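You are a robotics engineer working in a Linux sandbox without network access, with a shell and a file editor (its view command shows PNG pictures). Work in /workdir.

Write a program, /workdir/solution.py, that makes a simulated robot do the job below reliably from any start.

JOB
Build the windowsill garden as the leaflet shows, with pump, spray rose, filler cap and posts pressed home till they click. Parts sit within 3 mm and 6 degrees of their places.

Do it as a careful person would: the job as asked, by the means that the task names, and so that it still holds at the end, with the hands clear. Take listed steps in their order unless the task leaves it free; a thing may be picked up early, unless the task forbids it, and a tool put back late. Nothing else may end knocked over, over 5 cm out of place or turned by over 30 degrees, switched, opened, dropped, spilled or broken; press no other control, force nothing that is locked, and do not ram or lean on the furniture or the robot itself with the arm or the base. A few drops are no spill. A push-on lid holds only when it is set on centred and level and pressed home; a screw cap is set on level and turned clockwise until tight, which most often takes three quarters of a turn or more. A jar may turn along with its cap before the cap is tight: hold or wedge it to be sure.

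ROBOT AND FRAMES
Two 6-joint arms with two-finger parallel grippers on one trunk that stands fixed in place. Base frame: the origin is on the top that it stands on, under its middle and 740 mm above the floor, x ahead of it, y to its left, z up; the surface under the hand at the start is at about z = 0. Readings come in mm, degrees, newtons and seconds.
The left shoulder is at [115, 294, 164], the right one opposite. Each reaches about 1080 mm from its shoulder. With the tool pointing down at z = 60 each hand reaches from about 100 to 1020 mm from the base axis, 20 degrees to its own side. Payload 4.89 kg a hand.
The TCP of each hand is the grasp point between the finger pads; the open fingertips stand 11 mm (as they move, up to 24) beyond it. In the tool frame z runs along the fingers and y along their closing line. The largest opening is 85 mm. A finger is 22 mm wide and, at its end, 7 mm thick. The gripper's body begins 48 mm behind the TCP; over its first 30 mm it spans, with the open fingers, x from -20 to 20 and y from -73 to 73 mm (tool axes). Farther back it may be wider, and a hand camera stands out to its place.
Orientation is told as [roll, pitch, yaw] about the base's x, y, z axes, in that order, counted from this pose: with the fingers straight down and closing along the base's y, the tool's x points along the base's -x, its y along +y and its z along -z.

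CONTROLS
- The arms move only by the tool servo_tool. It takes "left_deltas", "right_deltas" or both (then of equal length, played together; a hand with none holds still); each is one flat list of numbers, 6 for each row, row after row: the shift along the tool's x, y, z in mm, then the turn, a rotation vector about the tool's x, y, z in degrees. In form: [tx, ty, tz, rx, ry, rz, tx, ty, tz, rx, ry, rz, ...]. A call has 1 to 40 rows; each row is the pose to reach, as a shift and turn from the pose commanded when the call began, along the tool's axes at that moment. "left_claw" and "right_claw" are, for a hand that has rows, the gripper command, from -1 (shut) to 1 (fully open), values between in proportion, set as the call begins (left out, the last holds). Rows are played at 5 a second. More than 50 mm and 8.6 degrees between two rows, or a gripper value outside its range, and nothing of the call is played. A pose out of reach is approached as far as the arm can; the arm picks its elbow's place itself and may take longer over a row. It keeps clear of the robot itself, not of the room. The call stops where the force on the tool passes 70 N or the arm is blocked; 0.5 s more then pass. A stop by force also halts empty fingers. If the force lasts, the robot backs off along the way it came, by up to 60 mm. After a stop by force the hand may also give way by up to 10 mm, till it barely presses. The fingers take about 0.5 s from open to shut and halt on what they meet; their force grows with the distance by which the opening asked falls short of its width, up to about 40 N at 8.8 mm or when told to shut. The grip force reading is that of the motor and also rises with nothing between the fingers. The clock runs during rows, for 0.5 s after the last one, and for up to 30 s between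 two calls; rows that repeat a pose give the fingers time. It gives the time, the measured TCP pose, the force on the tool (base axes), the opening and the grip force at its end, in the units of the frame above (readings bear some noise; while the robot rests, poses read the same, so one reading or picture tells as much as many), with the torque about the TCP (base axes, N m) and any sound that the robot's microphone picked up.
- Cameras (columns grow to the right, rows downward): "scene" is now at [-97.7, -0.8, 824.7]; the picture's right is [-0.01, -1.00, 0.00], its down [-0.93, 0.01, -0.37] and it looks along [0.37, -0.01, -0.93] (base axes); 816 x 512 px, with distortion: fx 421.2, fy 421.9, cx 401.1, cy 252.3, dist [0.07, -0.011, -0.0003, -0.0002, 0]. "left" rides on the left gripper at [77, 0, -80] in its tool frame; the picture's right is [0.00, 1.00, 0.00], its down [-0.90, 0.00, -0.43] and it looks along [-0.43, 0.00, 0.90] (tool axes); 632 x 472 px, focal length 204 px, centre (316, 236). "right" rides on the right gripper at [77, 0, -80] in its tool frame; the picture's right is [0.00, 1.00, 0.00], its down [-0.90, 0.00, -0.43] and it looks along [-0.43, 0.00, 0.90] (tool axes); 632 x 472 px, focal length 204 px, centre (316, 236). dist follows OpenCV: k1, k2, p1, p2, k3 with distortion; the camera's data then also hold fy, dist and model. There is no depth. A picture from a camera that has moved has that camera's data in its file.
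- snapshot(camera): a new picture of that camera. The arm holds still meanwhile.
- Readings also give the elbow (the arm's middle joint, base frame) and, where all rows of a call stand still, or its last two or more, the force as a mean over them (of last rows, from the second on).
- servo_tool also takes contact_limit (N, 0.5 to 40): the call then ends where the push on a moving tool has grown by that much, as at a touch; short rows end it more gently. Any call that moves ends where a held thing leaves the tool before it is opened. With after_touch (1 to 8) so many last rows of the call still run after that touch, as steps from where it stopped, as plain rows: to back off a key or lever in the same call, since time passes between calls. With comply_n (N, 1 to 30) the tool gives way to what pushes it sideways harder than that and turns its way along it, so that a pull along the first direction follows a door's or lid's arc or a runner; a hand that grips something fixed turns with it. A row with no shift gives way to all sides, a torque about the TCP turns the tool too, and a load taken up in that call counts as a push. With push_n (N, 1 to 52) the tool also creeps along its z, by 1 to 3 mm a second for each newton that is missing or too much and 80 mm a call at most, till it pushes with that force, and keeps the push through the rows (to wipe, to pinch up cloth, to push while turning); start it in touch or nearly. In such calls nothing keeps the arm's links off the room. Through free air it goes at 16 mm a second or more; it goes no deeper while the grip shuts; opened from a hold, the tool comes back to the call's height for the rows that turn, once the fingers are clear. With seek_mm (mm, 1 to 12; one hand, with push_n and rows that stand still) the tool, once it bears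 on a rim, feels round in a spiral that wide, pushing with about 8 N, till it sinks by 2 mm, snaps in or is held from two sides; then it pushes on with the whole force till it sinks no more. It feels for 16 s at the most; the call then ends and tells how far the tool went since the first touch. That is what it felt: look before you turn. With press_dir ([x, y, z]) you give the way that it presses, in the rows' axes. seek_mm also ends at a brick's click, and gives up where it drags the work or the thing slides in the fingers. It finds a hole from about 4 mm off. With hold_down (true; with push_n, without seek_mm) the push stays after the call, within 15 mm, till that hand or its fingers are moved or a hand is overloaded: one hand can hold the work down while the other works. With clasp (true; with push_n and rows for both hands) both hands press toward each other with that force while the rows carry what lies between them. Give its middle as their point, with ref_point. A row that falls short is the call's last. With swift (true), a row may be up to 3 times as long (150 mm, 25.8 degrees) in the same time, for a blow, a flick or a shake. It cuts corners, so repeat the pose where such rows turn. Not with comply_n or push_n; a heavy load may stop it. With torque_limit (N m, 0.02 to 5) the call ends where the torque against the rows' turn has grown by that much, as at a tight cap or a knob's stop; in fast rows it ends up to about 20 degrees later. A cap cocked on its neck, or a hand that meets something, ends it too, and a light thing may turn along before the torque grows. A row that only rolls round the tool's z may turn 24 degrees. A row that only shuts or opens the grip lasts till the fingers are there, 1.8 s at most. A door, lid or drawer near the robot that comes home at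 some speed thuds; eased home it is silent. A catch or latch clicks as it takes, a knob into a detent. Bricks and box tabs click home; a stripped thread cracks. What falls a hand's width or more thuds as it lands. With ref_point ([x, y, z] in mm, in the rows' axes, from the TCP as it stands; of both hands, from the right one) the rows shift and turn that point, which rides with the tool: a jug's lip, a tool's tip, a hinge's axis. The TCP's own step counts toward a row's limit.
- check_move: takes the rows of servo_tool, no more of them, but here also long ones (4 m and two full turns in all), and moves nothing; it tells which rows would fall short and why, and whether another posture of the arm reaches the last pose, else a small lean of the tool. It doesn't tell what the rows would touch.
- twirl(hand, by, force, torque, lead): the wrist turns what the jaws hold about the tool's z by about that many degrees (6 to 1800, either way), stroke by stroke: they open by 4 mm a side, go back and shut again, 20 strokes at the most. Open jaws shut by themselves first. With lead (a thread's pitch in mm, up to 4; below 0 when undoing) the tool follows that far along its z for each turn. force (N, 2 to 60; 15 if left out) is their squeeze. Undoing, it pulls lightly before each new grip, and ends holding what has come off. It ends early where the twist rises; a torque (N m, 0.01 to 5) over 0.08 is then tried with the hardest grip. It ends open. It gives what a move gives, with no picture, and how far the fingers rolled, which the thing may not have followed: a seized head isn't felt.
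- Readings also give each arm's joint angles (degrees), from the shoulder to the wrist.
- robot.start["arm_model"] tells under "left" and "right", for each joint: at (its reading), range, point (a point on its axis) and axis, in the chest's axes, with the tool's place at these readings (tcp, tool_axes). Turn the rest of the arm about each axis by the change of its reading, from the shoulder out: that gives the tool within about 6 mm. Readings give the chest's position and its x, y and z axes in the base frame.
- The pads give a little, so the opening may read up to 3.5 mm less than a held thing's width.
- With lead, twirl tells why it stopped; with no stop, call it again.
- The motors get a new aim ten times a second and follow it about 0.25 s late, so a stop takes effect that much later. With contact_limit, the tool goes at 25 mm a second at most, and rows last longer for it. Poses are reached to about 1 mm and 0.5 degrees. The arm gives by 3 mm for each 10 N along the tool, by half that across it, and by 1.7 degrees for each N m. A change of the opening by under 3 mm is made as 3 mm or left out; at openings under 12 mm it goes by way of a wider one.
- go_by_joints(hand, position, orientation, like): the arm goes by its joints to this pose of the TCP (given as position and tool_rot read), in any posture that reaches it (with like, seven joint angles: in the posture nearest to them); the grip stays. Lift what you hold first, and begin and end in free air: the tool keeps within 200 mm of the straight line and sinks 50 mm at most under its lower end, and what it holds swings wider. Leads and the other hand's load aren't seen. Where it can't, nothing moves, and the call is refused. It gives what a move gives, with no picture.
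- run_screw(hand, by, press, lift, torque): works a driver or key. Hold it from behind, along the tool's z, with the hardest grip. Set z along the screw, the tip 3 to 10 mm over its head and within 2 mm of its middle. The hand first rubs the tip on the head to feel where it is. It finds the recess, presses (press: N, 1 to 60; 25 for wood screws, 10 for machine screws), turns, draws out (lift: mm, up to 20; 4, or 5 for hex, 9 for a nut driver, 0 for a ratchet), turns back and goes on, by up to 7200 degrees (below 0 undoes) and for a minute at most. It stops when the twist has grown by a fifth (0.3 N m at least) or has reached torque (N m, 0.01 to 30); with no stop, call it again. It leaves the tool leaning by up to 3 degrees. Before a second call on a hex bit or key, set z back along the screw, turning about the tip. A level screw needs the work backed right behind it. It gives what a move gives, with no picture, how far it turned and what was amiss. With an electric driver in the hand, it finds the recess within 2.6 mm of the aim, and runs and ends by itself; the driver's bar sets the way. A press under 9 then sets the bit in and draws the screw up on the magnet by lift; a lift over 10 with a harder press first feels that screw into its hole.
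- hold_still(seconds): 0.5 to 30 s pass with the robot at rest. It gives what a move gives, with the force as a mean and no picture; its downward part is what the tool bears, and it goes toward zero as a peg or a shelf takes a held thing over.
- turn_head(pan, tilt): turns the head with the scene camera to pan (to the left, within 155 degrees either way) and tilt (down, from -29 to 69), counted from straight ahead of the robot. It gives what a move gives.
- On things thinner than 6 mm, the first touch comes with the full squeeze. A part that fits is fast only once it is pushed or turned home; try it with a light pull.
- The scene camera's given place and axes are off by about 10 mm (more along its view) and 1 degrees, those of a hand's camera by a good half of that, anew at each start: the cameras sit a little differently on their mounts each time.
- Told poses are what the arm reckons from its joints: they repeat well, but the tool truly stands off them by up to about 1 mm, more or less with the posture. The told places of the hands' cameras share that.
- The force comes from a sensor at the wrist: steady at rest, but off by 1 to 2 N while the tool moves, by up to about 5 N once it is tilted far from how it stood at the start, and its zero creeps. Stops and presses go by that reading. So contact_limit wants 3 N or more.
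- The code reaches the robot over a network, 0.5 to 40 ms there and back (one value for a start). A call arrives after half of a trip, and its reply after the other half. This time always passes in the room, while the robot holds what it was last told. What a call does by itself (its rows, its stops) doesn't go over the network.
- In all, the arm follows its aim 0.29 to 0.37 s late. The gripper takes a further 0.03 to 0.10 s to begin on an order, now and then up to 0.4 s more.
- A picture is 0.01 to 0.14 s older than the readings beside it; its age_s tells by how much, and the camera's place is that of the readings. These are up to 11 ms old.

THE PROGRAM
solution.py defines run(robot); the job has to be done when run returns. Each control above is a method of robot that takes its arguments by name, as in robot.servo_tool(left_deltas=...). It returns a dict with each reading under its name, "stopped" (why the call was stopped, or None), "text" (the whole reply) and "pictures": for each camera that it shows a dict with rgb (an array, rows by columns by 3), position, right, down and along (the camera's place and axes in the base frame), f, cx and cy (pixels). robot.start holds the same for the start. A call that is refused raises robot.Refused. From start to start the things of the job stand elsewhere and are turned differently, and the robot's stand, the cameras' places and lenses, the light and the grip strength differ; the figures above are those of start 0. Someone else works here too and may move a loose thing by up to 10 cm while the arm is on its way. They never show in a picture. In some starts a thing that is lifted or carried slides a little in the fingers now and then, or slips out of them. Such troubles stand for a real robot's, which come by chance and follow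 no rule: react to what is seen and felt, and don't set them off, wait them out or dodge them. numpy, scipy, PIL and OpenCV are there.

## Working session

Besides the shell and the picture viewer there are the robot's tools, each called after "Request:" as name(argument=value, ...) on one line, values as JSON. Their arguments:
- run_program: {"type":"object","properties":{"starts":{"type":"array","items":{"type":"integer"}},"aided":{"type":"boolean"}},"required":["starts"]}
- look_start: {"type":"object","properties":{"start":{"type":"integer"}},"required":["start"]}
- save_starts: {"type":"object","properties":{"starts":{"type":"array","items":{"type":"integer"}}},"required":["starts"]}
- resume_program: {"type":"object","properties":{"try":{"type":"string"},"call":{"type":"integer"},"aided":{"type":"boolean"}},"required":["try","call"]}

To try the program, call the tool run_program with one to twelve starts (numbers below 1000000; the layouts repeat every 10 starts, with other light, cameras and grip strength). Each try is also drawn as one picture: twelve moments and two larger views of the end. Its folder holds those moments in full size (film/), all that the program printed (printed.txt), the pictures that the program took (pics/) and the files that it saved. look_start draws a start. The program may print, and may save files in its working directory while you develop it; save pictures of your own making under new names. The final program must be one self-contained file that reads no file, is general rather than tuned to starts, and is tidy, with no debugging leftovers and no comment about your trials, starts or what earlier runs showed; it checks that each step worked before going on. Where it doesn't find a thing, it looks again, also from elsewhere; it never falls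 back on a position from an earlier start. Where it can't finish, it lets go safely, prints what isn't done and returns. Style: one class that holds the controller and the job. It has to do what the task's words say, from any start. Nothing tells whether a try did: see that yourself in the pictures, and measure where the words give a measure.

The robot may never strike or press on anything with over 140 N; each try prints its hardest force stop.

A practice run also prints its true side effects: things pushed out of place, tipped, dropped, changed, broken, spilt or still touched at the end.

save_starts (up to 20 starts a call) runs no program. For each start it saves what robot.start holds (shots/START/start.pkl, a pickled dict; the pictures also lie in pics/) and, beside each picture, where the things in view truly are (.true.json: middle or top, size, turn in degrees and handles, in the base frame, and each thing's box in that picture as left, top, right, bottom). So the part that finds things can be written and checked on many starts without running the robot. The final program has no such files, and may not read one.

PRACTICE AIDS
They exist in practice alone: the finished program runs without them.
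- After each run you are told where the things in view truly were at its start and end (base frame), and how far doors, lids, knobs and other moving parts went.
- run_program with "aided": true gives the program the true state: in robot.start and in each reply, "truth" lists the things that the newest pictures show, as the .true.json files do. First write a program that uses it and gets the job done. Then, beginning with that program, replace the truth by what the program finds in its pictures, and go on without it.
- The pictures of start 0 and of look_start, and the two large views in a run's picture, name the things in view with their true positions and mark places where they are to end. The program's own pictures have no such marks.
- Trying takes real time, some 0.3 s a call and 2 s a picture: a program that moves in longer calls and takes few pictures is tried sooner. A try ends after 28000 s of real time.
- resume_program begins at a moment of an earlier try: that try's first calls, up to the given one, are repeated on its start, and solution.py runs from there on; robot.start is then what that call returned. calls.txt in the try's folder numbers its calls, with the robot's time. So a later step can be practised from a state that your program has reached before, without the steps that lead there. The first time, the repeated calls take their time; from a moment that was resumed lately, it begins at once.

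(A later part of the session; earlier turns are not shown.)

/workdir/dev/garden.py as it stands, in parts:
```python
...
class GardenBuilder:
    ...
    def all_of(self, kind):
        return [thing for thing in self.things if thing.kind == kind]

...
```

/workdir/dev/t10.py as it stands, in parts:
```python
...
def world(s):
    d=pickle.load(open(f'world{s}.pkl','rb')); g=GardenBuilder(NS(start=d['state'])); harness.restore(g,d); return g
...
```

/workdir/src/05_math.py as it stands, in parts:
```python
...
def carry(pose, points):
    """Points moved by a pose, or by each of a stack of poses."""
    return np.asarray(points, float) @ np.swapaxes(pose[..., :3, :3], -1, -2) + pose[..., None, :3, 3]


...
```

```bash
cd /workdir; cat src/70_handle*
```

```text
    # ------------------------------------------------------------------ taking and placing

    def look(self, hand):
        """A picture for the work at hand; older ones are dropped, as things may have moved since."""
        self.views = self.views[-2:]
        return self.snap(hand)

    def confirm(self, thing, views, least=PRESENT - 0.06):
        """Fits a loose thing to fresh pictures, and counts it as lost if the last one should show it and doesn't."""
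        pose, score = self.settle(views, thing.pose, thing.form, thing)
        if len(views) > 1:
            score = self.settle(views[-1:], pose, thing.form, thing, reaches=(1.5,))[1]
        shown = self.in_sight(views[-1], carry(pose, thing.form.skin), self.screens(views[-1], thing))
        if score < least and shown.sum() > 8:
            self.lose(thing)
            return False
        thing.pose = pose
        return True

    def check_around(self, view, target):
        """Makes sure of the small parts near a place, and looks for those that have gone missing."""
        for thing in list(self.things):
            if (thing.kind in SMALL_PARTS and thing.seat is None and thing is not self.carried
                    and 1 < norm(thing.pose[:2, 3] - target[:2]) < 150 and self.witnesses([view], thing.pose, thing.form, thing)):
                self.confirm(thing, [view])
        if self.ghosts:
            places = self.free_places(5, 6)
            self.find_small(places[norm(places[:, :2] - target[:2]) < 220], SMALL_PARTS, False)

    def take(self, thing, plan):
        """Grips and lifts a thing; False if it is not where the plan has it."""
        hand, opening, to_tool = plan.hand, plan.width + PLAY, inverse(thing.pose) @ plan.tool
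        if not (self.make_way(hand, plan.beside) and self.travel(hand, shift(z=plan.hover) @ plan.tool)):
            return False
        self.set_opening(hand, opening)
        self.views = []
        above = self.look(hand)
        self.check_around(above, thing.pose[:3, 3])
        if not self.confirm(thing, [above]):
            return False
        if thing.kind in ('pump', 'post'):
            self.orient(thing, 2)
        tool = thing.pose @ to_tool
        if (norm(untwist(inverse(plan.tool) @ tool)[3:]) > 40
                or np.isinf(self.effort(hand, tool[None], opening, self.obstacles(thing), plan.beside)[0])):
            return False
        self.glide(hand, shift(z=HOVER - 10) @ tool)
        if not self.glide(hand, tool, 5, contact_limit=4) and self.confirm(thing, [above, self.look(hand)]):
            plan.start, tool = thing.pose, thing.pose @ to_tool
            self.glide(hand, tool, 2)
            self.set_opening(hand, plan.width - SQUEEZE.get(thing.kind, 10))
            if self.holds(plan):
                self.note_grip(thing, plan, self.look(hand))
                self.carried = thing
            else:
                self.set_opening(hand, opening)
                self.lose(thing)
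        self.glide(hand, shift(z=12) @ self.aim[hand], 4)
        self.glide(hand, shift(z=HOVER) @ tool, 15)
        return self.carried is not None

    def holds(self, plan):
        return self.state[plan.hand + '_gripper_force'] > 3 and abs(self.opening(plan.hand) - plan.width) < 3.5

    def note_grip(self, thing, plan, view):
        """Measures how a part sits in the fingers that have just closed on it, and keeps how it looks there."""
        spread = 0.6, 0.3, 0, 0, 0, 0.4
        thing.pose = self.fit([view], view.tool @ plan.held, thing.form, spread, (3, 1.5), [thing], self.pads(view))[0]
        plan.held, plan.seen = inverse(view.tool) @ thing.pose, self.trace(view, thing)

    @staticmethod
    def pads(view):
        """The level frame between the fingertips whose y is their closing line."""
        x, y, z = carry(view.tool, [[0, 0, fingertip(view.opening) - 6]])[0]
        return flat_poses(x, y, np.degrees(np.arctan2(-view.tool[0, 1], view.tool[1, 1])), z)

    def check_grip(self, thing, plan, view):
        """Makes sure that a part is still held, and measures how far it has sunk or swung between the fingers."""
        if not self.holds(plan):
            raise InterruptedError('the hand is empty')
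        thing.pose, pads, screens = view.tool @ plan.held, self.pads(view), self.screens(view, thing)

        def support(pose):
            return self.support([self.match_edges(view, pose, plan.seen, 1.5, screens)])

        # Only on a long, level part does the camera tell a swing from a slide.
        swing = 2.0 * (thing.kind in LONG_PARTS)
        guesses = [pads @ shift(z=-sunk) @ turn('y', angle) @ inverse(pads) @ thing.pose
                   for sunk in range(0, 15, 2) for angle in np.arange(-5 * swing, 5 * swing + 1)]
        slid, better = max((self.fit([view], pose, plan.seen, (0.3, 0.2, 2, 0, swing, 0.3), (3, 2, 1.5), [thing], pads)
                            for pose in sorted(guesses, key=support)[-3:]), key=lambda one: one[1])
        moved = np.abs(carry(thing.pose, thing.form.skin) - carry(slid, thing.form.skin))[:, 2].max()
        if moved > 2 and better > support(thing.pose) + 0.1 + 0.008 * min(moved, 15):
            thing.pose, plan.held = slid, inverse(view.tool) @ slid

    def register(self, view, trusted=True):
        """Sets the garden where this arm reckons it by a picture; False if the picture doesn't show it there."""
        base = self.base()
        grounded = shift(z=-self.tank.pose[2, 3]) @ base.pose
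        pose, support = self.fit([view], grounded, base.form, (2, 2, 1, 0, 0, 1), (4, 2.5, 1.5), [base])
        if trusted and support > 0.45:
            self.move_garden(pose)
        return support > 0.45

    def preview(self, thing, plan):
        """Measures the seat of a long part with the empty hand, from the same place above it as the part will be."""
        hand, place, tool = plan.hand, inverse(self.tank.pose) @ plan.end, plan.end @ inverse(plan.held)
        if not (self.make_way(hand, plan.beside) and self.travel(hand, shift(z=plan.hover) @ tool)):
            return False
        self.set_opening(hand, plan.width + PLAY)
        view = self.look(hand)
        if not self.register(view):
            self.seek_garden()
            return False
        plan.end = self.tank.pose @ place
        if thing.kind == 'bar':
            plan.end = self.fit([view], plan.end, POST_TOPS, (1, 1, 0, 0, 0, 0.2), (2.5, 1.5), self.all_of('post'))[0]
        return True

    def line_up(self, thing, plan, high):
        """Takes a fresh picture of a held part and the garden; None if the garden is not where it was.

        Only from high up does the camera see enough of the garden to place it.
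        """
        view, place = self.look(plan.hand), inverse(self.tank.pose) @ plan.end
        self.check_grip(thing, plan, view)
        if thing.kind not in LONG_PARTS and not self.register(view, high):
            return None
        plan.end = self.tank.pose @ place
        return view

    def find_seat(self, view, host, seat):
        """Where a picture shows a seat, going by the edges of its host around it."""
        form, local = SimpleNamespace(**vars(host.form)), inverse(host.seat) @ seat
        form.edges = form.edges[norm(form.edges[:, :2] - local[:2, 3]) < 30]
        return self.fit([view], host.pose, form, (0.7, 0.7, 0, 0, 0, 0), (3, 1.5), [host])[0] @ local

    def carry_to(self, thing, plan):
        """Brings a held thing over the place it is to go."""
        load, blocks = carry(plan.held, thing.form.skin), self.obstacles()
        hovers = np.array([shift(z=height) @ plan.end @ inverse(plan.held) for height in range(25, 200, 5)])
        joints = self.postures(plan.hand, hovers)
        hovers, joints = hovers[np.isfinite(joints).all(1)], joints[np.isfinite(joints).all(1)]
        if not len(hovers):
            return False
        gaps = np.r_[self.arm_gaps(plan.hand, joints, blocks, plan.width, PART_HEIGHT, plan.beside),
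                     self.load_gaps(plan.hand, joints, blocks, load, plan.beside)]
        return self.travel(plan.hand, hovers[(np.minimum(gaps - TRAVEL_MARGIN - 2, 0) ** 2).sum(0).argmin()], load)

    def lower(self, hand, tool, rim):
        """Lowers the hand toward a pose, slowly at the height of a rim and at the end; tells how high it bears."""
        start = (self.aim[hand] - tool)[2, 3]
        heights = np.r_[start:rim + 4:-4.0, rim + 3:rim - 3:-1.0, rim - 3:3:-3.0, min(3, rim - 3):-BEYOND:-1.0]
        self.glide(hand, shift(z=start) @ tool, 3)
        self.play(hand, [shift(z=height) @ tool for height in heights[heights <= start]], contact_limit=4)
        if self.state['stopped'] and self.load(hand)[2] < 2.5:
            self.glide(hand, shift(z=-2.2) @ self.aim[hand], 1.5)
        return (self.tool(hand) - tool)[2, 3]

    def press(self, hand, force, lowest):
        """Pushes down in short steps till something snaps in, or that force or height is reached."""
        for _ in range(20):
            if self.snapped() or self.load(hand)[2] > force or self.tool(hand)[2, 3] < lowest:
                break
            if self.glide(hand, shift(z=-2) @ self.aim[hand], 1.1):
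                break

    def snapped(self):
        return 'snap' in self.heard or 'click' in self.heard

    def let_go(self, thing, plan):
        hand = plan.hand
        self.glide(hand, shift(z=max((self.tool(hand) - self.aim[hand])[2, 3] - 0.5, 0)) @ self.aim[hand], 3)
        thing.pose, self.carried = self.tool(hand) @ plan.held, None
        self.set_opening(hand, plan.width + RELEASE)
        self.glide(hand, shift(z=20) @ self.aim[hand], 7)
        self.glide(hand, shift(z=HOVER - 35) @ self.aim[hand])

    def set_down(self, thing, plan, anyway=False):
        """Sets a held thing down for a new grip, unless something is seen or felt to be in the way.

        What may then roll or topple counts as lost, so that it is looked at anew.
        """
        view = self.look(plan.hand)
        self.check_around(view, plan.end[:3, 3])
        self.check_grip(thing, plan, view)
        tool = plan.end @ inverse(plan.held)
        if anyway or distance_to_blocks(carry(plan.end, thing.form.skin), self.solids(thing)).min() > 15:
            landed = self.lower(plan.hand, tool, 8) < 12
            if landed or anyway:
                self.let_go(thing, plan)
                thing.pose = shift(*(thing.pose - plan.end)[:2, 3]) @ plan.end
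                if not landed or thing.form.round and abs(thing.pose[2, 2]) < 0.9:
                    self.lose(thing)
        return self.carried is None

    def put_back(self, thing, plan):
        """Sets a held thing down where it was taken from, else at a free place, else right below the hand."""
        self.glide(plan.hand, shift(z=ENTRY[thing.kind][0] + 75) @ self.aim[plan.hand], 8)
        goal = self.spots(thing, thing.form.stances[1] if thing.kind == 'post' else plan.start)
        goal.ends, goal.costs = np.r_[[plan.start], goal.ends], np.r_[0, goal.costs]
        costs = self.putting(plan, plan.hand, goal, self.obstacles(), plan.beside)
        for index in costs.argsort()[:3]:
            plan.end = goal.ends[index]
            if np.isfinite(costs[index]) and self.carry_to(thing, plan):
                break
        else:
            here = self.tool(plan.hand) @ plan.held
            plan.end = shift(z=-carry(here, thing.form.skin)[:, 2].min()) @ here
        self.set_down(thing, plan, True)

    def push_on(self, hand, thing, force, drawn=np.zeros(3)):
        """Pushes on a part's top with the fingers shut, and may draw it along; tells how high above that top they bear."""
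        rims = carry(thing.pose, thing.form.edges[:, :3])
        top = shift(*rims[rims[:, 2] > rims[:, 2].max() - 1, :2].mean(0), self.blocks_of(thing.kind, thing.pose)[:, 7].max())
        tools = turn('z', heading(self.aim[hand]) + np.arange(0, 360, 15)) @ DOWNWARD @ shift(z=-fingertip(0))
        tools = top @ np.r_[tools, twist(np.r_[drawn / 10, np.cross(UP, drawn) / 5]) @ tools]
        costs = sum(self.effort(hand, poses, 0, self.obstacles(thing), self.joints(self.other(hand)))
                    for poses in (tools, shift(*drawn) @ tools)) / 2
        tool = tools[(costs + norm(tools[:, :3, 0] - self.aim[hand][:3, 0])).argmin()]
        self.set_opening(hand, 0)
        if np.isinf(costs.min()) or not self.travel(hand, shift(z=70) @ tool):
            return np.inf
        before, view = thing.pose, self.look(hand)
        if not (self.confirm(thing, [view]) if thing.seat is None else self.register(view)):
            return np.inf
        tool = thing.pose @ inverse(before) @ tool
        height = self.lower(hand, tool, 5)
        if height < 9:
            self.press(hand, force, tool[2, 3] - BEYOND)
            if drawn.any():
                tool = shift(*drawn) @ tool
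                self.play(hand, [shift(*drawn * k / 4 + max(2 * k - 4, 0) * UP) @ self.aim[hand] for k in range(1, 5)])
        self.glide(hand, shift(z=max(height, 0) + 10) @ tool, 5)
        self.glide(hand, shift(z=70) @ tool)
        return height

    def drag(self, thing):
        """Draws or rolls a part that the fingers can't get round away from what stands beside it."""
        middle, blocks = carry(thing.pose, [thing.form.middle])[0], self.solids(thing)
        ways = circle(DRAG, 0)[:, :3]
        gaps = distance_to_blocks(middle + np.multiply.outer([0.3, 1, 2], ways), blocks[blocks[:, 7] > middle[2]]).min(2)
        for hand in HANDS[::1 if middle[1] > 0 else -1]:
            if self.make_way(hand) and self.push_on(hand, thing, 0, ways[gaps.clip(1, 80).prod(0).argmax()]) < np.inf:
                break
        self.lose(thing)

    def lid_on_top(self, dome, plan):
        """Feels which way up a dome stands that has fallen, as its clear lid can't be seen."""
        height = self.push_on(plan.hand, dome, 0) if self.make_way(plan.hand, plan.beside) else np.inf
        dome.fallen = np.isinf(height) and plan.setbacks < 3
        if height < 1.5 - BEYOND:
            dome.pose = dome.pose @ dome.form.stances[2]
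        return 1.5 - BEYOND < height < BEYOND

    def verify(self, thing, plan, height):
        """Whether pictures show a part down in its seat, and in the middle of it; it was let go that much higher."""
        views = [self.look(plan.hand)]
        self.register(views[0])
        for _ in range(3):
            fits = [self.fit(views, shift(z=z) @ thing.pose, thing.form, (0.7, 0.7, 0.5, 0, 0, 0), (2.5, 1.5), [thing])
                    for z in np.arange(0, max(height, 1), 4)]
            thing.pose, support = max(fits, key=lambda one: one[1] + 0.1 * (one is fits[0]))
            if support > PRESENT:
                aside = norm((thing.pose - self.tank.pose @ thing.seat)[:2, 3]) * (thing.kind in LOOSE_FITS)
                return thing.pose is fits[0][0] and aside < 2.0 + 0.3 * plan.setbacks
            thing.pose, views = fits[0][0], [self.look_at(self.on_top(thing.pose[:3, 3]), 220) or views[0]]
        self.lose(thing)
        return False

    def catches(self, hand, tool):
        """Lowers a long part to a pose just past a rim; tells whether an end of it bears there."""
        torque = np.array(self.state[hand + '_ft_torque'])
        self.glide(hand, shift(z=(self.aim[hand] - tool)[2, 3]) @ tool, 3)
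        self.glide(hand, tool, 1.5)
        self.call('hold_still', seconds=0.5)
        return self.load(hand)[2] > 4 or norm((self.state[hand + '_ft_torque'] - torque)[:2]) > 0.3

    def insert(self, thing, plan, host, seat):
        """Lines a held part up with its seat and lowers it in; where it lands on a rim, it is tried a little aside."""
        hand, long, (entry, slack) = plan.hand, thing.kind in LONG_PARTS, ENTRY[thing.kind]
        self.heard = ''
        for index, (x, y) in enumerate(PROBES[:1] * 2 + PROBES):
            view = self.line_up(thing, plan, index == 0)
            if view is None:
                return False
            if index < 2 and not long and host.kind != 'deck':
                plan.end = self.find_seat(view, host, seat)
                if thing.kind in LOOSE_FITS:
                    plan.end[:2, 3] = (plan.end + self.tank.pose @ seat)[:2, 3] / 2
            tool = plan.end @ inverse(plan.held)
            tool = shift(*(x * tool[:3, 0] + y * tool[:3, 1])[:2]) @ tool
            if index < 2:
                self.glide(hand, shift(z=entry + (25, 7)[index]) @ tool, 5, contact_limit=5)
                continue
            height = entry if long and self.catches(hand, shift(z=entry - 4) @ tool) else self.lower(hand, tool, entry)
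            if 1 - BEYOND < height < slack:
                break
            self.glide(hand, shift(z=max(entry, height) + 6) @ tool, 4)
            if height > entry + 20:
                return False
        else:
            return False
        if thing.kind in CLICKING:
            self.press(hand, 28, tool[2, 3] - 2.5)
        self.let_go(thing, plan)
        thing.seat, thing.pose = seat, plan.end
        if thing.kind in CLICKING and not self.snapped():
            self.push_on(hand, thing, 52)
        if not (self.snapped() if thing.kind in CLICKING else self.verify(thing, plan, height)):
            thing.seat = None
        return thing.seat is not None

    def recover(self, hand):
        """After a part has left the fingers: counts it as lost below the hand, and lifts the hand clear."""
        thing, self.carried = self.carried, None
        thing.pose = shift(*self.tool(hand)[:2, 3]) @ turn('z', heading(thing.pose))
        self.lose(thing)
        self.glide(hand, shift(z=max(170 - self.tool(hand)[2, 3], 30)) @ self.aim[hand])
        self.set_opening(hand, FULL_OPENING)
        self.views = []

    def options(self, kind, seat, setbacks):
        """Plans, each with its thing, that take a part toward its seat or else move something out of the way."""
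        loose = [thing for thing in self.things if thing.kind in GRIPS and thing.seat is None]
        blocking = [thing for thing in loose
                    if distance_to_blocks(carry(thing.pose, thing.form.skin), self.blocks_of(kind, seat)).min() < 8]
        wanted = blocking or [thing for thing in loose if thing.kind == kind]
        plans = [(self.choose(thing, seat if thing.kind == kind else None, setbacks), thing) for thing in wanted]
        if wanted and not any(plan for plan, _ in plans):
            places = np.array([thing.pose[:2, 3] for thing in wanted] + [seat[:2, 3]])
            plans = [(self.choose(thing, None, setbacks), thing) for thing in loose
                     if thing.kind in SMALL_PARTS and norm(places - thing.pose[:2, 3]).min() < 110]
        return [(plan, thing) for plan, thing in plans if plan]

    def attempt(self, thing, plan, host):
        """Carries a plan out, and leaves the hand empty; tells whether all went as planned."""
        seat = inverse(self.tank.pose) @ plan.end
        # From higher up the camera sees both ends of the bar.
        plan.hover = HOVER + 45 * (plan.seated and thing.kind == 'bar')
        if plan.seated and thing.kind == 'dome' and thing.fallen and not self.lid_on_top(thing, plan):
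            return False
        if plan.seated and thing.kind in LONG_PARTS and not self.preview(thing, plan) or not self.take(thing, plan):
            return False
        arrived = self.carry_to(thing, plan)
        if arrived and (self.insert(thing, plan, host, seat) if plan.seated else self.set_down(thing, plan)):
            return True
        if self.carried:
            self.put_back(thing, plan)
            if arrived and plan.seated:
                self.seek_garden()
                for doubted in [other for other in self.things if other.fallen and other.seat is None]:
                    self.lose(doubted)
        return False

    def install(self, kind, host_kind, place):
        """One step of the leaflet; tells whether it was done."""
        setbacks = 0
        for _ in range(18):
            if self.missing(kind):
                self.seek(kind)
            seat = self.tank.pose @ shift(*place)
            host = min((thing for thing in self.all_of(host_kind) if thing.seat is not None),
                       key=lambda thing: norm(thing.pose[:3, 3] - seat[:3, 3]))
            plan, thing = min(self.options(kind, seat, setbacks), key=lambda option: option[0].cost, default=(None, None))
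            if plan is None:
                setbacks += 2
                for thing in [thing for thing in self.all_of(kind) if thing.seat is None][:1]:
                    self.drag(thing)
            else:
                try:
                    setbacks += not self.attempt(thing, plan, host)
                except InterruptedError:
                    self.recover(plan.hand)
                if thing.seat is not None:
                    return True
            if setbacks > 9:
                break
        return False

    def build(self):
        """Does the job, draws the hands back and prints what is left undone."""
        steps = list(STEPS)
        try:
            if self.survey():
                while steps and self.install(*steps[0]):
                    del steps[0]
            for hand in HANDS:
                self.park(hand)
        except self.robot.Refused as refusal:
            print('The robot refused a move:', refusal)
        print('Not done: ' + ', '.join(step[0] for step in steps) if steps else 'The garden is built.')
```

```bash
cd /workdir; sed -n 240,267p src/40_vision.py; sed -n 1,14p src/45_detect.py; cat dev/build.sh dev/final.sh; cat dev/harness.py; cat dev/t26.py dev/t64.py dev/t10.py; cat /tmp/solution_stub.py; cat dev/ed.py
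```

```text
        for reach in reaches:
            matches = [(index, self.match_edges(view, thing.pose, SHAPES[thing.kind], reach, self.screens(view, thing)))
                       for index, thing in enumerate(things) for view in views]

            def unpack(values):
                return ({hand: twist(part * scale) for hand, part in zip(HANDS, values[:12].reshape(2, 6))},
                        [thing.pose @ flat_poses(*part) for thing, part in zip(things, values[12:].reshape(-1, 3))])

            def misfits(values):
                mounts, poses = unpack(values)
                return np.concatenate([values[:12], values[12:] / 20] + [
                    self.misfit(match, poses[index], match.view.told @ mounts[match.view.hand], 0.3 * reach)
                    for index, match in matches if len(match.edges)])

            start = np.concatenate([untwist(self.mount[hand]) / scale for hand in HANDS] + [np.zeros(3 * len(things))])
            self.mount, poses = unpack(least_squares(misfits, start, max_nfev=8).x)
            for thing, pose in zip(things, poses):
                thing.pose = pose
        for view in views:
            view.maps.pop('fingers', None)
        return {hand: self.support([match for _, match in matches if match.view.hand == hand]) for hand in HANDS}

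    @staticmethod
    def support(matches):
        """The share of the matched edges that lie where they were looked for."""
        shares = np.concatenate([[]] + [match.weight * np.exp(-0.5 * match.offset ** 2) for match in matches])
        return shares.sum() / (len(shares) + 3)


    # ------------------------------------------------------------------ finding things

    def balance(self, views, table):
        """Takes the table's colour as each camera sees it."""
        grid = carry(table.pose, [(x, y, 0) for x in range(-600, 601, 40) for y in range(-440, 441, 40)])
        for hand in HANDS:
            seen = np.concatenate([self.sample(view.rgb, self.project(view, grid[self.in_sight(view, grid, ())]))
                                   for view in views if view.hand == hand])
            tone = np.log(seen[seen.max(1) < max(245, np.percentile(seen.max(1), 20))] + 12.0)
            self.table_tone[hand] = np.float32(np.median(tone - tone.mean(1, keepdims=True), 0))

    def tint(self, view, colour):
        """How much each pixel has of a colour; the step from the table to a thing of that colour is about 1."""
#!/bin/bash
cd /workdir; cat src/[0-9]*.py > dev/garden.py; python3 -m py_compile dev/garden.py; wc -l dev/garden.py
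#!/bin/bash
cd /workdir; dev/build.sh; cp dev/garden.py solution.py; printf '\n\ndef run(robot):\n    GardenBuilder(robot).build()\n' >> solution.py; python3 -m py_compile solution.py
import sys, os; sys.path.insert(0,'/workdir/dev')
os.environ.setdefault('OMP_NUM_THREADS','1'); os.environ.setdefault('OPENBLAS_NUM_THREADS','1')
import pickle, time, resource
from garden import *
import garden as G
cv2.setNumThreads(1)
class Counter:
    """counts robot calls and remembers the newest truth"""
    def __init__(s,robot): s._r=robot; s.n=0; s.truth=None; s.start=robot.start; s.Refused=robot.Refused; s.f=open('replies.txt','w')
    def __getattr__(s,name):
        f=getattr(s._r,name)
        def call(**k):
            s.n+=1; r=f(**k); s.truth=r.get('truth',s.truth)
            if name not in('snapshot',): print('#',s.n,name,{a:(b if not a.endswith('deltas') else (len(b)//6,b[-6:])) for a,b in k.items()},'\n',r.get('text'),file=s.f,flush=True)
            return r
        return call
class Rec(GardenBuilder):
    def __init__(s,robot):
        super().__init__(Counter(robot)); s.nviews=0; s.t0=time.time(); s.tag=''; s.logf=open('log.txt','w'); s.vf=open('views.seq','wb')
    def log(s,*a):
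        print(f"[{s.robot.n} t{s.state['time']:.0f}]",*[np.round(x,2) if isinstance(x,(float,np.floating,np.ndarray)) else x for x in a],file=s.logf,flush=True)
    def snap(s,hand):
        v=super().snap(hand); v.truth=s.robot.truth; v.tag=s.tag; v.time=s.state['time']; v.index=s.nviews; v.call=s.robot.n; s.nviews+=1
        d=dict(vars(v)); d['maps']={}; d['rgb']=None; d['things']=[(t.kind,t.pose.copy()) for t in s.things]; d['mount']=dict(s.mount); pickle.dump(d,s.vf); s.vf.flush(); return v
    def dump(s,name='state.pkl'):
        pickle.dump(dict(mount=s.mount,tone=s.table_tone,things=[{k:v for k,v in vars(t).items() if k!='form'} for t in s.things],call=s.robot.n,state={k:v for k,v in s.state.items() if k!='pictures'}),open(name,'wb'))
    def restore(s,path):
        d=pickle.load(open(path,'rb')); restore(s,d)
    def usage(s):
        u=resource.getrusage(resource.RUSAGE_SELF); return f"sim {s.state['time']:.0f}s real {time.time()-s.t0:.0f}s cpu {u.ru_utime:.0f}s mem {u.ru_maxrss//1024}MB calls {s.robot.n} pics {s.nviews}"
def restore(s,d):
    s.mount=d['mount']; s.table_tone=d['tone']; s.things=[SimpleNamespace(form=SHAPES[t['kind']],**{'fallen':False,**t}) for t in d['things']]
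    s.tank=s.all_of('tank')[0]; s.table=s.all_of('table')[0]
def short(x):
    if isinstance(x,SimpleNamespace):
        if hasattr(x,'kind'): return f"<{x.kind} {x.pose[:3,3].round(1)}>"
        if hasattr(x,'rgb'): return f"v{getattr(x,'index','?')}"
        if hasattr(x,'held'): return f"[{x.hand} c{x.cost:.1f} {'seat' if x.seated else 'relay'} w{x.width} held{untwist(inverse(DOWNWARD)@x.held).round(1)} end{x.end[:3,3].round(0)}]"
        return 'ns'
    if isinstance(x,np.ndarray): return str(untwist(x).round(2)) if x.shape==(4,4) else (str(x.round(1)) if x.size<=6 else f'arr{x.shape}')
    if isinstance(x,(float,np.floating)): return f'{x:.2f}'
    if isinstance(x,(list,tuple)): return '('+' '.join(short(y) for y in x[:6])+')'
    return str(x)
def traced(name):
    f=getattr(GardenBuilder,name)
    def w(s,*a,**k):
        d=s.depth=getattr(s,'depth',0)+1; old=s.tag; s.tag=name
        r='RAISED'
        try: r=f(s,*a,**k)
        finally: s.depth=d-1; s.tag=old; s.log('  '*d+name,*[short(x) for x in a],'->',short(r))
        return r
    setattr(Rec,name,w)
np.set_printoptions(suppress=True,linewidth=200)
for n in ('install take confirm note_grip register carry_to set_down insert hunt find_small look_at lose find_large find_workplace press push_on lid_on_top leaning in_seats verify recover seek seek_garden put_back lower preview catches find_seat drag').split():
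    if hasattr(GardenBuilder,n): traced(n)
_fit=GardenBuilder.fit
def fit(s,views,pose,form,*a,**k):
    r=_fit(s,views,pose,form,*a,**k)
    if hasattr(form,'middle') and s.tag in('note_grip','register','insert','confirm','verify','find_seat','preview','seek_garden'):
        kind=[n for n in SHAPES if SHAPES[n] is form]; ax=a[3] if len(a)>3 else np.eye(4)
        d=ax[:3,:3].T@(carry(r[0],[form.middle])[0]-carry(pose,[form.middle])[0]); rot=ax[:3,:3].T@untwist(r[0]@inverse(pose))[3:]
        s.log('  '*(s.depth+1)+'fit',*kind,short(views),'moved',d,rot,'sup',r[1])
    return r
Rec.fit=fit
def check_grip(s,thing,plan,view):
    before=view.tool@plan.held; GardenBuilder.check_grip(s,thing,plan,view); f=thing.form
    dm=s.pads(view)[:3,:3].T@(carry(thing.pose,[f.middle])-carry(before,[f.middle]))[0]
    sup=[s.support([s.match_edges(view,p,plan.seen,1.5,s.screens(view,thing))]) for p in(before,thing.pose)]
    s.log('  '*(s.depth+1)+'check_grip',short(view),np.array(sup))
    if norm(dm)>0.01: s.log('NOTE slid',dm.round(1),round(norm(untwist(thing.pose@inverse(before))[3:]),1))
Rec.check_grip=check_grip
_play=GardenBuilder.play
def play(s,hand,poses,opening=None,**o):
    r=_play(s,hand,poses,opening,**o); e=s.tool(hand)[:3,3]-poses[-1][:3,3]
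    if r or o or opening is not None or norm(e)>1.5: s.log('  '*(getattr(s,'depth',0)+1)+'play',hand[0],len(poses),opening,o,'err',e,'F',s.load(hand),'gap',s.opening(hand),s.state[hand+'_gripper_force'],(r or '')[29:75] or r or '',s.state.get('heard') or '')
    return r
Rec.play=play
_attempt=GardenBuilder.attempt
def attempt(s,thing,plan,host):
    s.tries=getattr(s,'tries',0)+1
    if s.tries>s.most: raise RuntimeError('too many attempts')
    return _attempt(s,thing,plan,host)
Rec.attempt=attempt; Rec.most=7
_add=GardenBuilder.add
def add(s,kind,pose,fallen=False):
    if s.tank is not None and s.tank.seat is not None and (fallen or kind in('deck','bar','post')):
        m=carry(pose,[SHAPES[kind].middle])[0]; T=[t for v in s.views for t in getattr(v,'truth',None) or [] if kind in t['name'] and norm(t['centre']-m)<45]
        s.log('NOTE found',kind,m.round(),f'tilt{tilt_of(pose):.0f}',*[f"true{t['centre']}t{t['tilt']}" for t in T[-1:]])
    return _add(s,kind,pose,fallen)
Rec.add=add
class Clumsy(Rec):
    """fault injection: lets each step's part go once on its way"""
    most=9; kinds=SMALL_PARTS+('post',); chance=1.0; drags=0.0; early=0.45
    def install(s,kind,*a):
        s.rng=getattr(s,'rng',None) or np.random.default_rng(int(time.time()*1000)%100000)
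        s.armed=kind in s.kinds and s.rng.random()<s.chance; s.soon=s.rng.random()<s.early; s.dragme=s.rng.random()<s.drags; return Rec.install(s,kind,*a)
    def options(s,kind,seat,setbacks):
        F=[t for t in s.all_of(kind) if t.fallen and t.seat is None]
        if F and s.dragme: s.dragme=False; s.things=[t for t in s.things if t is F[0]]+[t for t in s.things if t is not F[0]]; return []
        O=Rec.options(s,kind,seat,setbacks); return [o for o in O if o[1].fallen] or O
    def play(s,hand,poses,opening=None,**o):
        if s.carried and s.armed and (s.tag=='carry_to' or s.tag=='take' and s.soon and len(poses)>5):
            s.armed=False; k=s.rng.integers(0,len(poses)-1); w=s.opening(hand)
            if k: Rec.play(s,hand,poses[:k])
            Rec.play(s,hand,poses[k:k+3],min(w+8,85)); s.log('NOTE let fall at',carry(inverse(s.tank.pose),[s.tool(hand)[:3,3]])[0].round())
            raise InterruptedError('test')
        return Rec.play(s,hand,poses,opening,**o)
def job(robot,*a,**k):
    import traceback
    try: job_(robot,*a,**k)
    except Exception as e:
        traceback.print_exc(file=open('crash.txt','w')); print('CRASH',repr(e)[:150])
def job_(robot,first=0,last=99,resume=None,cls=Rec,only=None):
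    g=cls(robot); fails=0
    if resume: g.restore(resume)
    else:
        ok=g.survey(); print('survey',ok,g.usage(),[k for k in SHAPES if g.missing(k)])
    for k,step in list(enumerate(STEPS))[first:last]:
        if only and k not in only: continue
        g.dump(f'state{k}.pkl'); g.log('STEP',k,*step); g.tries=0
        try: ok=g.install(*step)
        except RuntimeError: ok=False
        if not ok:
            print('FAILED step',k,step); g.log('NOTE FAILED')
            if cls is Rec or step[0] in('pump','deck') or fails>1: break
            fails+=1; SHAPES[step[0]].count=len(g.all_of(step[0])); g.ghosts=[]
        for t in g.robot.truth or []:
            c=carry(inverse(g.tank.pose),[t['centre']])[0]
            if t['name'].split()[-1]==step[0] and norm(c[:2]-step[2][:2])<25: g.log('TRUTH',t['name'],c,t['foot_top_z'],'tilt',t['tilt'],'yaw',wrap(t['yaw']-heading(g.tank.pose)))
    for h in HANDS: g.park(h)
    g.dump(); print(g.usage())
from t10 import *
def setq(g,h,q): g.state=dict(g.state); g.state[h+'_joint angles']=list(np.insert(q,2,0))
for s in map(int,sys.argv[1:]):
    g=world(s); out=[]; T0=time.time()
    def go(h,q,op,load,tag):
        t=time.time(); g.state[h+"_finger_gap"]=op; w=g.plan(h,q,load); t=time.time()-t
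        if w is None or t>1.5 or len(w)>4: out.append(f"{tag}:{'FAIL' if w is None else len(w)}/{t:.0f}s")
        if w is not None and load is not None:
            P=np.concatenate([g.links(h,g.between(a,b))[-1] for a,b in zip(w,w[1:])]); z=carry(P,load[:,:3])[...,2].min(1).max()
            rim=(np.array([625,476])-np.abs(carry(inverse(g.table.pose),P[:,:3,3])[:,:2])).min()
            if z>220 or rim<10: out.append(f'{tag}:z{z:.0f},rim{rim:.0f}')
        setq(g,h,q)
    for h in HANDS: setq(g,h,PARKED)
    for kind,host,P in STEPS:
        seat=g.tank.pose@shift(*P)
        for k in range(4):
            c,t=min(g.options(kind,seat,0),key=lambda o:o[0].cost); h=c.hand
            if np.abs(g.joints(g.other(h))-c.beside).max()>1:
                if g.clearance(g.other(h),c.beside,g.obstacles(),beside=g.joints(h))[0]<0: go(h,PARKED,60,None,'selfpark')
                go(g.other(h),c.beside,60,None,kind+'-park')
            go(h,g.postures(h,shift(z=HOVER)@c.tool)[0],60,None,kind+'-to')
            g.carried=t; g.travel=lambda h,goal,load:go(h,g.postures(h,goal)[0],c.width,load,kind+'-carry'); g.carry_to(t,c); g.carried=None
            t.pose=c.end; setq(g,h,g.postures(h,shift(z=80)@c.end@inverse(c.held))[0])
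            if c.seated: t.seat=seat; break
    print(s,*out,f'{time.time()-T0:.0f}s',flush=True)
"""gaps of lifted long parts"""
from t10 import *
for s in range(10):
    g=world(s); out=[]
    for kind,host,P in STEPS:
        seat=g.tank.pose@shift(*P); t=[t for t in g.all_of(kind) if t.seat is None][0]
        if kind in LONG_PARTS:
            c=g.choose(t,seat,0); load=carry(c.held,t.form.skin); Q=g.postures(c.hand,[shift(z=z)@c.tool for z in (20,40,60,80,95,120,140)])
            G=[g.load_gaps(c.hand,Q,g.obstacles(t),load,b) for b in PARKINGS+[PARKED+[d,0,0,0,0,0] for d in(-100,100)]]
            out.append(f"{kind} {c.hand[0]}{'s' if c.seated else 'r'}{c.cost:.0f} p{c.beside[0]:.0f} x{c.held[0,3]:.0f} arms {[int(np.nanmin(x[0])+15) for x in G]} blocks {(G[0][1]+4).round().tolist() if kind=='bar' else int(np.nanmin(G[0][1])+4)}")
        t.pose=seat; t.seat=seat
    print(s,*out,flush=True)
from meas import *
import harness,time
def world(s):
    d=pickle.load(open(f'world{s}.pkl','rb')); g=GardenBuilder(NS(start=d['state'])); harness.restore(g,d); return g
if __name__=='__main__':
  for s in map(int,sys.argv[1:]):
    g=world(s); out=[]; t0=time.time()
    for kind,host,P in STEPS:
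        seat=g.tank.pose@shift(*P)
        for k in range(4):
            L=sorted([t for t in g.all_of(kind) if t.seat is None],key=lambda t:norm(t.pose[:2,3]-[60,0])); c=None
            for t in L:
                c=g.choose(t,seat,0)
                if c: break
                out.append(f'NONE-{kind}{t.pose[:2,3].round()}')
            if not c: L[0].pose=seat; L[0].seat=seat; break
            tl=np.degrees(np.arccos(-c.tool[2,2]))
            out.append(f"{kind[:3]}{'' if c.seated else '>'}{c.hand[0].upper()}{c.cost:.0f}"+(f't{tl:.0f}' if tl>1 else '')+('' if c.beside[0]==PARKED[0] else f'p{c.beside[0]:.0f}'))
            t.pose=c.end
            if c.seated: t.seat=seat; break
    print(s,*out,f'{time.time()-t0:.0f}s',flush=True)
import sys; sys.path.insert(0,'/workdir/dev')
from harness import *
def run(robot): job(robot)
def sub(path,old,new):
    path='/workdir/src/'+path; s=open(path).read(); assert s.count(old)==1,(path,old,s.count(old)); open(path,'w').write(s.replace(old,new))
def method(path,name,new):
    """replace a whole method (with its decorator) by new text"""
    import re
    path='/workdir/src/'+path; s=open(path).read()
    m=re.search(r'(    @staticmethod\n)?    def '+name+r'\(.*?(?=\n\n    (def |@|# ---)|\n*\Z)',s,re.S); assert m,(path,name)
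    open(path,'w').write(s[:m.start()]+new.strip('\n')+s[m.end():])
```

```bash
cd /workdir/runs; ls; for d in 027_start95 023_start55 024_start68 020_start38 027_start92; do [ -f $d/log.txt ] && { echo == $d; awk '/STEP 19/{p=1} p' $d/log.txt | cut -c1-210 | head -22; }; done
```

```text
002_start1
004_start0
005_start0
006_start3
007_start3
008_start0
008_start1
008_start2
008_start3
008_start4
008_start5
008_start6
008_start7
008_start8
008_start9
009_start0
009_start1
009_start6
010_start0
010_start3
011_start3
012_start3
013_start0
013_start13
013_start5
014_start21
014_start22
014_start24
014_start26
015_start21
015_start22
015_start24
015_start26
016_start0
017_start21
017_start24
017_start26
017_start28
018_start28
019_start28
020_start31
020_start34
020_start38
020_start39
021_start42
021_start43
021_start45
021_start47
022_start50
023_start51
023_start52
023_start55
023_start56
023_start57
023_start59
024_start60
024_start62
024_start63
024_start64
024_start68
025_start70
025_start71
025_start73
025_start74
025_start76
025_start77
026_start80
026_start81
026_start82
026_start83
026_start84
026_start85
026_start86
026_start87
026_start88
026_start89
027_start90
027_start91
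027_start92
027_start93
027_start94
027_start95
== 027_start95
[815 t1331] STEP 19 bar tank (0, 0, 172)
[817 t1335]       play r 3 52.0 {} err [ 0.74 -0.75  0.4 ] F [ 0.19 -0.1   0.1 ] gap 52.4 0.1  
[819 t1336]         fit deck (v171) moved [ 0.28 -0.44 -0.29] [ 0.    0.   -0.05] sup 0.9
[819 t1336]       register v171 -> True
[819 t1336]       fit (v171) moved [-0.32 -0.25  0.  ] [0.   0.   0.09] sup 0.72
[819 t1336]     preview <bar [ -55.4 -133.7    0. ]> [right c5.2 seat w38 held[  0.    0.  -25.9   0.    0.  180. ] end[387.  62. 172.]] -> True
[820 t1341]       play r 21 None {} err [ 0.41  0.24 -1.69] F [-0.02 -0.04  0.3 ] gap 52.4 0.0  
[821 t1342]       play r 3 52.0 {} err [ 0.41  0.14 -1.69] F [-0.2  -0.26  0.45] gap 52.4 0.0  
[823 t1343]         fit bar (v172) moved [0.52 0.85 0.  ] [ 0.    0.   -0.04] sup 0.94
[823 t1343]         fit bar (v172) moved [-0.  0.  0.] [ 0.  0. -0.] sup 0.94
[823 t1343]       confirm <bar [ -54.9 -132.9    0. ]> (v172) -> True
[825 t1349]       play r 19 None {'contact_limit': 4} err [ 0.49 -0.01  0.11] F [-0.02  0.32 -0.09] gap 52.4 0.0  
[827 t1350]         fit bar (v172 v173) moved [-0.01 -0.01  0.  ] [0.   0.   0.01] sup 0.93
[827 t1350]         fit bar (v172 v173) moved [-0.  0.  0.] [0. 0. 0.] sup 0.93
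[827 t1350]         fit bar (v173) moved [-0.01 -0.    0.  ] [0. 0. 0.] sup 0.89
[827 t1350]         fit bar (v173) moved [ 0.31 -0.52  0.  ] [ 0.  0. -0.] sup 0.72
[827 t1350]       confirm <bar [ -54.9 -132.9    0. ]> (v172 v173) -> True
[829 t1353]       play r 3 28 {} err [ 0.41 -0.    0.11] F [ 0.05 -0.42  0.57] gap 38.1 35.0  
[831 t1354]         fit bar (v174) moved [ 0.   -0.18  0.  ] [0.   0.   0.13] sup 0.89
[831 t1354]       note_grip <bar [ -54.3 -132.8    0.1]> [right c5.2 seat w38 held[   0.    -0.2  -25.9    0.     0.  -179.9] end[387.  62. 172.]] v174 -> None
[833 t1358]     take <bar [ -54.3 -132.8    0.1]> [right c5.2 seat w38 held[   0.    -0.2  -25.9    0.     0.  -179.9] end[387.  62. 172.]] -> True
[834 t1365]     carry_to <bar [ -54.3 -132.8    0.1]> [right c5.2 seat w38 held[   0.    -0.2  -25.9    0.     0.  -179.9] end[387.  62. 172.]] -> True
== 023_start55
[826 t1357] STEP 19 bar tank (0, 0, 172)
[828 t1361]       play r 3 52.0 {} err [ 0.33 -0.19 -0.23] F [ 0.29  0.04 -0.26] gap 52.5 0.1  
[830 t1362]         fit deck (v174) moved [-0.7  -0.54 -0.6 ] [ 0.    0.   -0.02] sup 0.89
[830 t1362]       register v174 -> True
[830 t1362]       fit (v174) moved [-0.85  0.22  0.  ] [0.  0.  0.1] sup 0.76
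[830 t1362]     preview <bar [ -55.8 -133.3    0. ]> [right c5.2 seat w38 held[   0.     0.   -25.9   -0.    -0.  -180. ] end[385.  61. 171.]] -> True
[831 t1367]       play r 21 None {} err [ 1.05 -1.88  0.01] F [-0.28  0.06  0.31] gap 52.5 0.0  
[832 t1368]       play r 3 52.0 {} err [ 1.05 -1.98  0.01] F [-0.33 -0.01  0.47] gap 52.5 0.0  
[834 t1369]         fit bar (v175) moved [ 0.32 -0.16  0.  ] [ 0.    0.   -0.02] sup 0.94
[834 t1369]         fit bar (v175) moved [-0.02  0.04 -0.  ] [0. 0. 0.] sup 0.94
[834 t1369]       confirm <bar [ -55.6 -133.4    0. ]> (v175) -> True
[836 t1375]       play r 19 None {'contact_limit': 4} err [-0.05 -0.06 -0.49] F [ 0.22 -0.05  0.06] gap 52.5 0.1  
[838 t1376]         fit bar (v175 v176) moved [0.07 0.08 0.  ] [ 0.    0.   -0.01] sup 0.91
[838 t1376]         fit bar (v175 v176) moved [ 0. -0.  0.] [0. 0. 0.] sup 0.91
[838 t1376]         fit bar (v176) moved [-0.53  1.05  0.  ] [0.   0.   0.03] sup 0.91
[838 t1376]         fit bar (v176) moved [-0.5   0.84  0.  ] [0. 0. 0.] sup 0.91
[838 t1376]       confirm <bar [ -55.5 -133.4    0. ]> (v175 v176) -> True
[840 t1379]       play r 3 28 {} err [-0.22 -0.34  0.71] F [-0.02 -0.22  0.66] gap 38.1 33.1  
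[842 t1380]         fit bar (v177) moved [0.03 0.32 0.  ] [-0.    0.   -0.04] sup 0.89
[842 t1380]       note_grip <bar [ -55.9 -133.8    0.7]> [right c5.2 seat w38 held[  0.    0.3 -25.9   0.   -0.  180. ] end[385.  61. 171.]] v177 -> None
[844 t1384]     take <bar [ -55.9 -133.8    0.7]> [right c5.2 seat w38 held[  0.    0.3 -25.9   0.   -0.  180. ] end[385.  61. 171.]] -> True
[845 t1391]     carry_to <bar [ -55.9 -133.8    0.7]> [right c5.2 seat w38 held[  0.    0.3 -25.9   0.   -0.  180. ] end[385.  61. 171.]] -> True
== 024_start68
[749 t2148] STEP 19 bar tank (0, 0, 172)
[751 t2155]       play r 3 52.0 {} err [-0.81 -0.67 -0.21] F [-0.19 -0.34 -1.67] gap 52.4 0.1  
[753 t2156]         fit deck (v183) moved [ 0.12 -0.54 -0.67] [0.   0.   0.04] sup 0.84
[753 t2156]       register v183 -> True
[753 t2156]       fit (v183) moved [-0.13 -0.54  0.  ] [0.   0.   0.13] sup 0.48
[753 t2156]     preview <bar [ -92.4 -121.3    0. ]> [right c7.3 seat w38 held[   0.     0.   -25.9   -0.    -0.  -180. ] end[ 320. -101.  171.]] -> True
[754 t2161]       play r 23 None {} err [0.92 1.57 0.31] F [0.3  0.39 0.23] gap 52.4 0.0  
[755 t2163]       play r 3 52.0 {} err [0.92 1.67 0.41] F [0.2  0.34 0.18] gap 52.4 0.0  
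[757 t2164]         fit dome (v184) moved [ 1.7  -0.02  0.  ] [0. 0. 0.] sup 0.65
[757 t2164]       confirm <dome [-198.7  -29.3    0. ]> (v184) -> True
[757 t2164]         fit bar (v184) moved [-0.2  -0.54  0.  ] [0.   0.   0.25] sup 0.94
[757 t2164]         fit bar (v184) moved [ 0.  0. -0.] [0. 0. 0.] sup 0.94
[757 t2164]       confirm <bar [ -92.6 -121.8    0. ]> (v184) -> True
[759 t2170]       play r 19 None {'contact_limit': 4} err [-0.08 -0.19 -0.29] F [ 0.21 -0.27 -0.04] gap 52.4 0.1  
[761 t2170]         fit bar (v184 v185) moved [-0.27 -0.02  0.  ] [0.   0.   0.05] sup 0.91
[761 t2170]         fit bar (v184 v185) moved [-0. -0.  0.] [ 0.  0. -0.] sup 0.91
[761 t2170]         fit bar (v185) moved [-0.09 -0.04  0.  ] [ 0.    0.   -0.03] sup 0.88
[761 t2170]         fit bar (v185) moved [ 0.07 -0.77  0.  ] [0.   0.   0.01] sup 0.68
[761 t2170]       confirm <bar [ -92.9 -121.8    0. ]> (v184 v185) -> True
[763 t2173]       play r 3 28 {} err [0.19 0.74 0.31] F [0.1  0.26 0.07] gap 38.0 45.3  
[765 t2174]         fit bar (v186) moved [ 0.   -0.09  0.  ] [ 0.   0.  -0.2] sup 0.87
[765 t2174]       note_grip <bar [ -92.4 -120.9    0.3]> [right c7.3 seat w38 held[  0.   -0.1 -25.9   0.    0.  179.8] end[ 320. -101.  171.]] v186 -> None
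== 020_start38
[917 t1476] STEP 19 bar tank (0, 0, 172)
[919 t1480]       play r 3 52.0 {} err [ 0.41 -0.1  -0.39] F [-0.25  0.18  0.03] gap 52.4 0.0  
[921 t1481]         fit deck (v187) moved [-0.09 -0.23 -0.09] [ 0.    0.   -0.04] sup 0.87
[921 t1481]       register v187 -> True
[921 t1481]       fit (v187) moved [-0.09  0.03  0.  ] [0.   0.   0.17] sup 0.7
[921 t1481]     preview <bar [ -92.5 -121.6    0. ]> [right c7.3 seat w38 held[  0.    0.  -25.9   0.    0.   -0. ] end[ 319. -100.  172.]] -> True
[922 t1486]       play r 23 None {} err [-0.1  -1.48 -0.79] F [0.49 0.35 0.  ] gap 52.4 0.1  
[923 t1488]       play r 3 52.0 {} err [-0.1  -1.48 -0.69] F [0.63 0.02 0.24] gap 52.4 0.0  
[925 t1489]         fit bar (v188) moved [-0.11  0.37  0.  ] [0.   0.   0.04] sup 0.93
[925 t1489]         fit bar (v188) moved [ 0.1  -0.99  0.  ] [ 0.  0. -0.] sup 0.93
[925 t1489]       confirm <bar [ -92.6 -121.2    0. ]> (v188) -> True
[927 t1495]       play r 19 None {'contact_limit': 4} err [ 0.1  -0.56 -0.39] F [-0.07 -0.16 -0.28] gap 52.4 0.1  
[929 t1496]         fit bar (v188 v189) moved [-0.14 -0.01 -0.  ] [0.   0.   0.01] sup 0.91
[929 t1496]         fit bar (v188 v189) moved [-0.  0.  0.] [0. 0. 0.] sup 0.91
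[929 t1496]       confirm <bar [ -92.7 -121.3    0. ]> (v188 v189) -> True
[931 t1498]       play r 3 28 {} err [ 0.34 -0.45 -0.19] F [0.12 0.08 0.51] gap 38.1 36.5  
[933 t1499]         fit bar (v190) moved [-0.01 -0.02  0.  ] [-0.   -0.   -0.27] sup 0.82
[933 t1499]       note_grip <bar [ -92.5 -121.7   -0.4]> [right c7.3 seat w38 held[ -0.   -0.  -25.9  -0.   -0.   -0.3] end[ 319. -100.  172.]] v190 -> None
[935 t1503]     take <bar [ -92.5 -121.7   -0.4]> [right c7.3 seat w38 held[ -0.   -0.  -25.9  -0.   -0.   -0.3] end[ 319. -100.  172.]] -> True
[937 t1515]     carry_to <bar [ -92.5 -121.7   -0.4]> [right c7.3 seat w38 held[ -0.   -0.  -25.9  -0.   -0.   -0.3] end[ 319. -100.  172.]] -> True
[939 t1516]       check_grip v191 [0.86 0.86]
[940 t1518]       play r 4 None {'contact_limit': 5} err [-0.42  0.48  0.4 ] F [0.65 0.06 0.05] gap 38.1 36.8  
== 027_start92
[863 t1396] STEP 19 bar tank (0, 0, 172)
[864 t1403]       play r 28 None {} err [-0.86  0.43  2.21] F [0.12 0.48 0.58] gap 22.4 0.0  
[865 t1405]       play r 3 52.0 {} err [-0.86  0.43  2.11] F [0.17 0.34 0.54] gap 52.4 0.1  
[867 t1406]         fit bar (v182) moved [ 0.53 -0.47  0.  ] [ 0.  0. -0.] sup 0.92
[867 t1406]         fit bar (v182) moved [0. 0. 0.] [ 0.  0. -0.] sup 0.92
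[867 t1406]       confirm <bar [  -6.6 -181.1    0. ]> (v182) -> True
[869 t1411]       play r 19 None {'contact_limit': 4} err [-0.19  0.7  -0.09] F [ 0.26 -0.53 -0.06] gap 52.4 0.0  
[871 t1412]         fit bar (v182 v183) moved [0.03 0.02 0.  ] [ 0.    0.   -0.01] sup 0.9
[871 t1412]         fit bar (v182 v183) moved [-0. -0.  0.] [0. 0. 0.] sup 0.9
[871 t1412]         fit bar (v183) moved [0.02 0.03 0.  ] [ 0.    0.   -0.01] sup 0.84
[871 t1412]         fit bar (v183) moved [0.01 0.   0.  ] [ 0.  0. -0.] sup 0.84
[871 t1412]       confirm <bar [  -6.5 -181.1    0. ]> (v182 v183) -> True
[873 t1415]       play r 3 28 {} err [-0.33 -0.42 -0.09] F [-0.43  0.36  0.55] gap 38.0 36.8  
[875 t1416]         fit bar (v184) moved [0.42 0.38 0.  ] [ 0.   -0.    0.13] sup 0.85
[875 t1416]       note_grip <bar [  -6.4 -181.8   -0. ]> [right c15.4 relay w38 held[ 35.4   0.4 -25.9   0.   -0.    0.1] end[369. 457.   0.]] v184 -> None
[877 t1420]     take <bar [  -6.4 -181.8   -0. ]> [right c15.4 relay w38 held[ 35.4   0.4 -25.9   0.   -0.    0.1] end[369. 457.   0.]] -> True
[879 t1432]       play r 50 None {} err [-1.74  0.54  1.71] F [ 0.71 -0.02 -2.46] gap 38.0 36.4  
[879 t1432]     carry_to <bar [  -6.4 -181.8   -0. ]> [right c15.4 relay w38 held[ 35.4   0.4 -25.9   0.   -0.    0.1] end[369. 457.   0.]] -> True
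[881 t1433]       check_grip v185 [0.64 0.9 ]
[881 t1433] NOTE slid [ 0.5  0.1 -2.7] 2.2
[883 t1442]         play r 34 None {'contact_limit': 4} err [0.23 0.98 3.48] F [-0.34 -0.01  1.14] gap 38.0 36.7 ): the force on the tool changed by as much as 
[884 t1443]         play r 3 None {} err [ 0.25 -0.11  2.44] F [-1.24  0.99  5.24] gap 38.0 37.2  
```

```bash
cd /workdir/dev; export OMP_NUM_THREADS=1; cat > t65.py <<'E'
from t10 import *
for s in range(10):
    g=world(s); b=g.all_of('bar')[0]; print(s,carry(b.pose,[[-166,0,0],[0,0,0],[166,0,0]])[:,:2].round().tolist())
E
python3 t65.py; cat t63.py
```

```text
0 [[35.0, -266.0], [-76.0, -143.0], [-187.0, -19.0]]
1 [[299.0, -256.0], [134.0, -241.0], [-32.0, -226.0]]
2 [[-112.0, -52.0], [-7.0, -181.0], [99.0, -309.0]]
3 [[134.0, -6.0], [118.0, -172.0], [101.0, -337.0]]
4 [[-34.0, -194.0], [94.0, -301.0], [221.0, -408.0]]
5 [[-142.0, 11.0], [-56.0, -132.0], [29.0, -274.0]]
6 [[-204.0, -26.0], [-176.0, -190.0], [-148.0, -353.0]]
7 [[115.0, 195.0], [119.0, 29.0], [123.0, -137.0]]
8 [[-111.0, 67.0], [-94.0, -99.0], [-78.0, -264.0]]
9 [[177.0, -256.0], [155.0, -92.0], [134.0, 73.0]]
from meas import *
for run,vi,held,end in(('027_start91',195,None,(844.2,63.8)),('027_start93',None,None,None)):
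    g,V=loadrun(run,'state19.pkl',only=lambda v:False); c0=pickle.load(open(run_dir(run)+'/state19.pkl','rb'))['call']
    k=[v for v in V if v.call>c0 and v.tag=='take'][2].index; a,b=V[k],V[k+1]; h=a.hand; bar=g.all_of('bar')[0]; held=inverse(a.tool)@bar.pose; g.carried=bar
    print(run,[p.pose[:3,3].round(1) for p in g.all_of('post')],b.tool[:3,3].round())
    g.state=dict(g.state); q0=g.postures(h,shift(z=HOVER+(45 if end is None else 0))@a.tool)[0]
    g.state[h+'_joint angles']=list(np.insert(q0,2,0)); g.state[g.other(h)+'_joint angles']=list(np.insert(a.joints[g.other(h)],2,0)); g.state[h+'_finger_gap']=38
    load=np.c_[carry(held,bar.form.skin),np.full(48,2.)]; way=g.plan(h,b.joints[h],load); print(np.round(way))
    Q=np.concatenate([g.between(p,q,0.2) for p,q in zip(way,way[1:])]); P=g.links(h,Q)[-1]@held
    for post in g.all_of('post'):
        pts=carry(post.pose,[[0,0,z] for z in range(100,165,4)]); d=distance_to_blocks(carry(inverse(P),pts),bar.form.blocks).min((1,2)); i=d.argmin()
        print('  min',d.min().round(1),i,len(d),'bar at',P[i][:3,3].round(),'tilt',round(tilt_of(P[i]),1),'pin in bar',carry(inverse(P[i]),pts)[-1].round())
    B=g.obstacles()
    for p,q in zip(way,way[1:]): print(g.clearance(h,g.between(p,q,1.0),B,38,load,66,g.joints(g.other(h))).round().astype(int))
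print(bar.form.skin[bar.form.skin[:,0].argsort()].round().astype(int).tolist()[:24])
```

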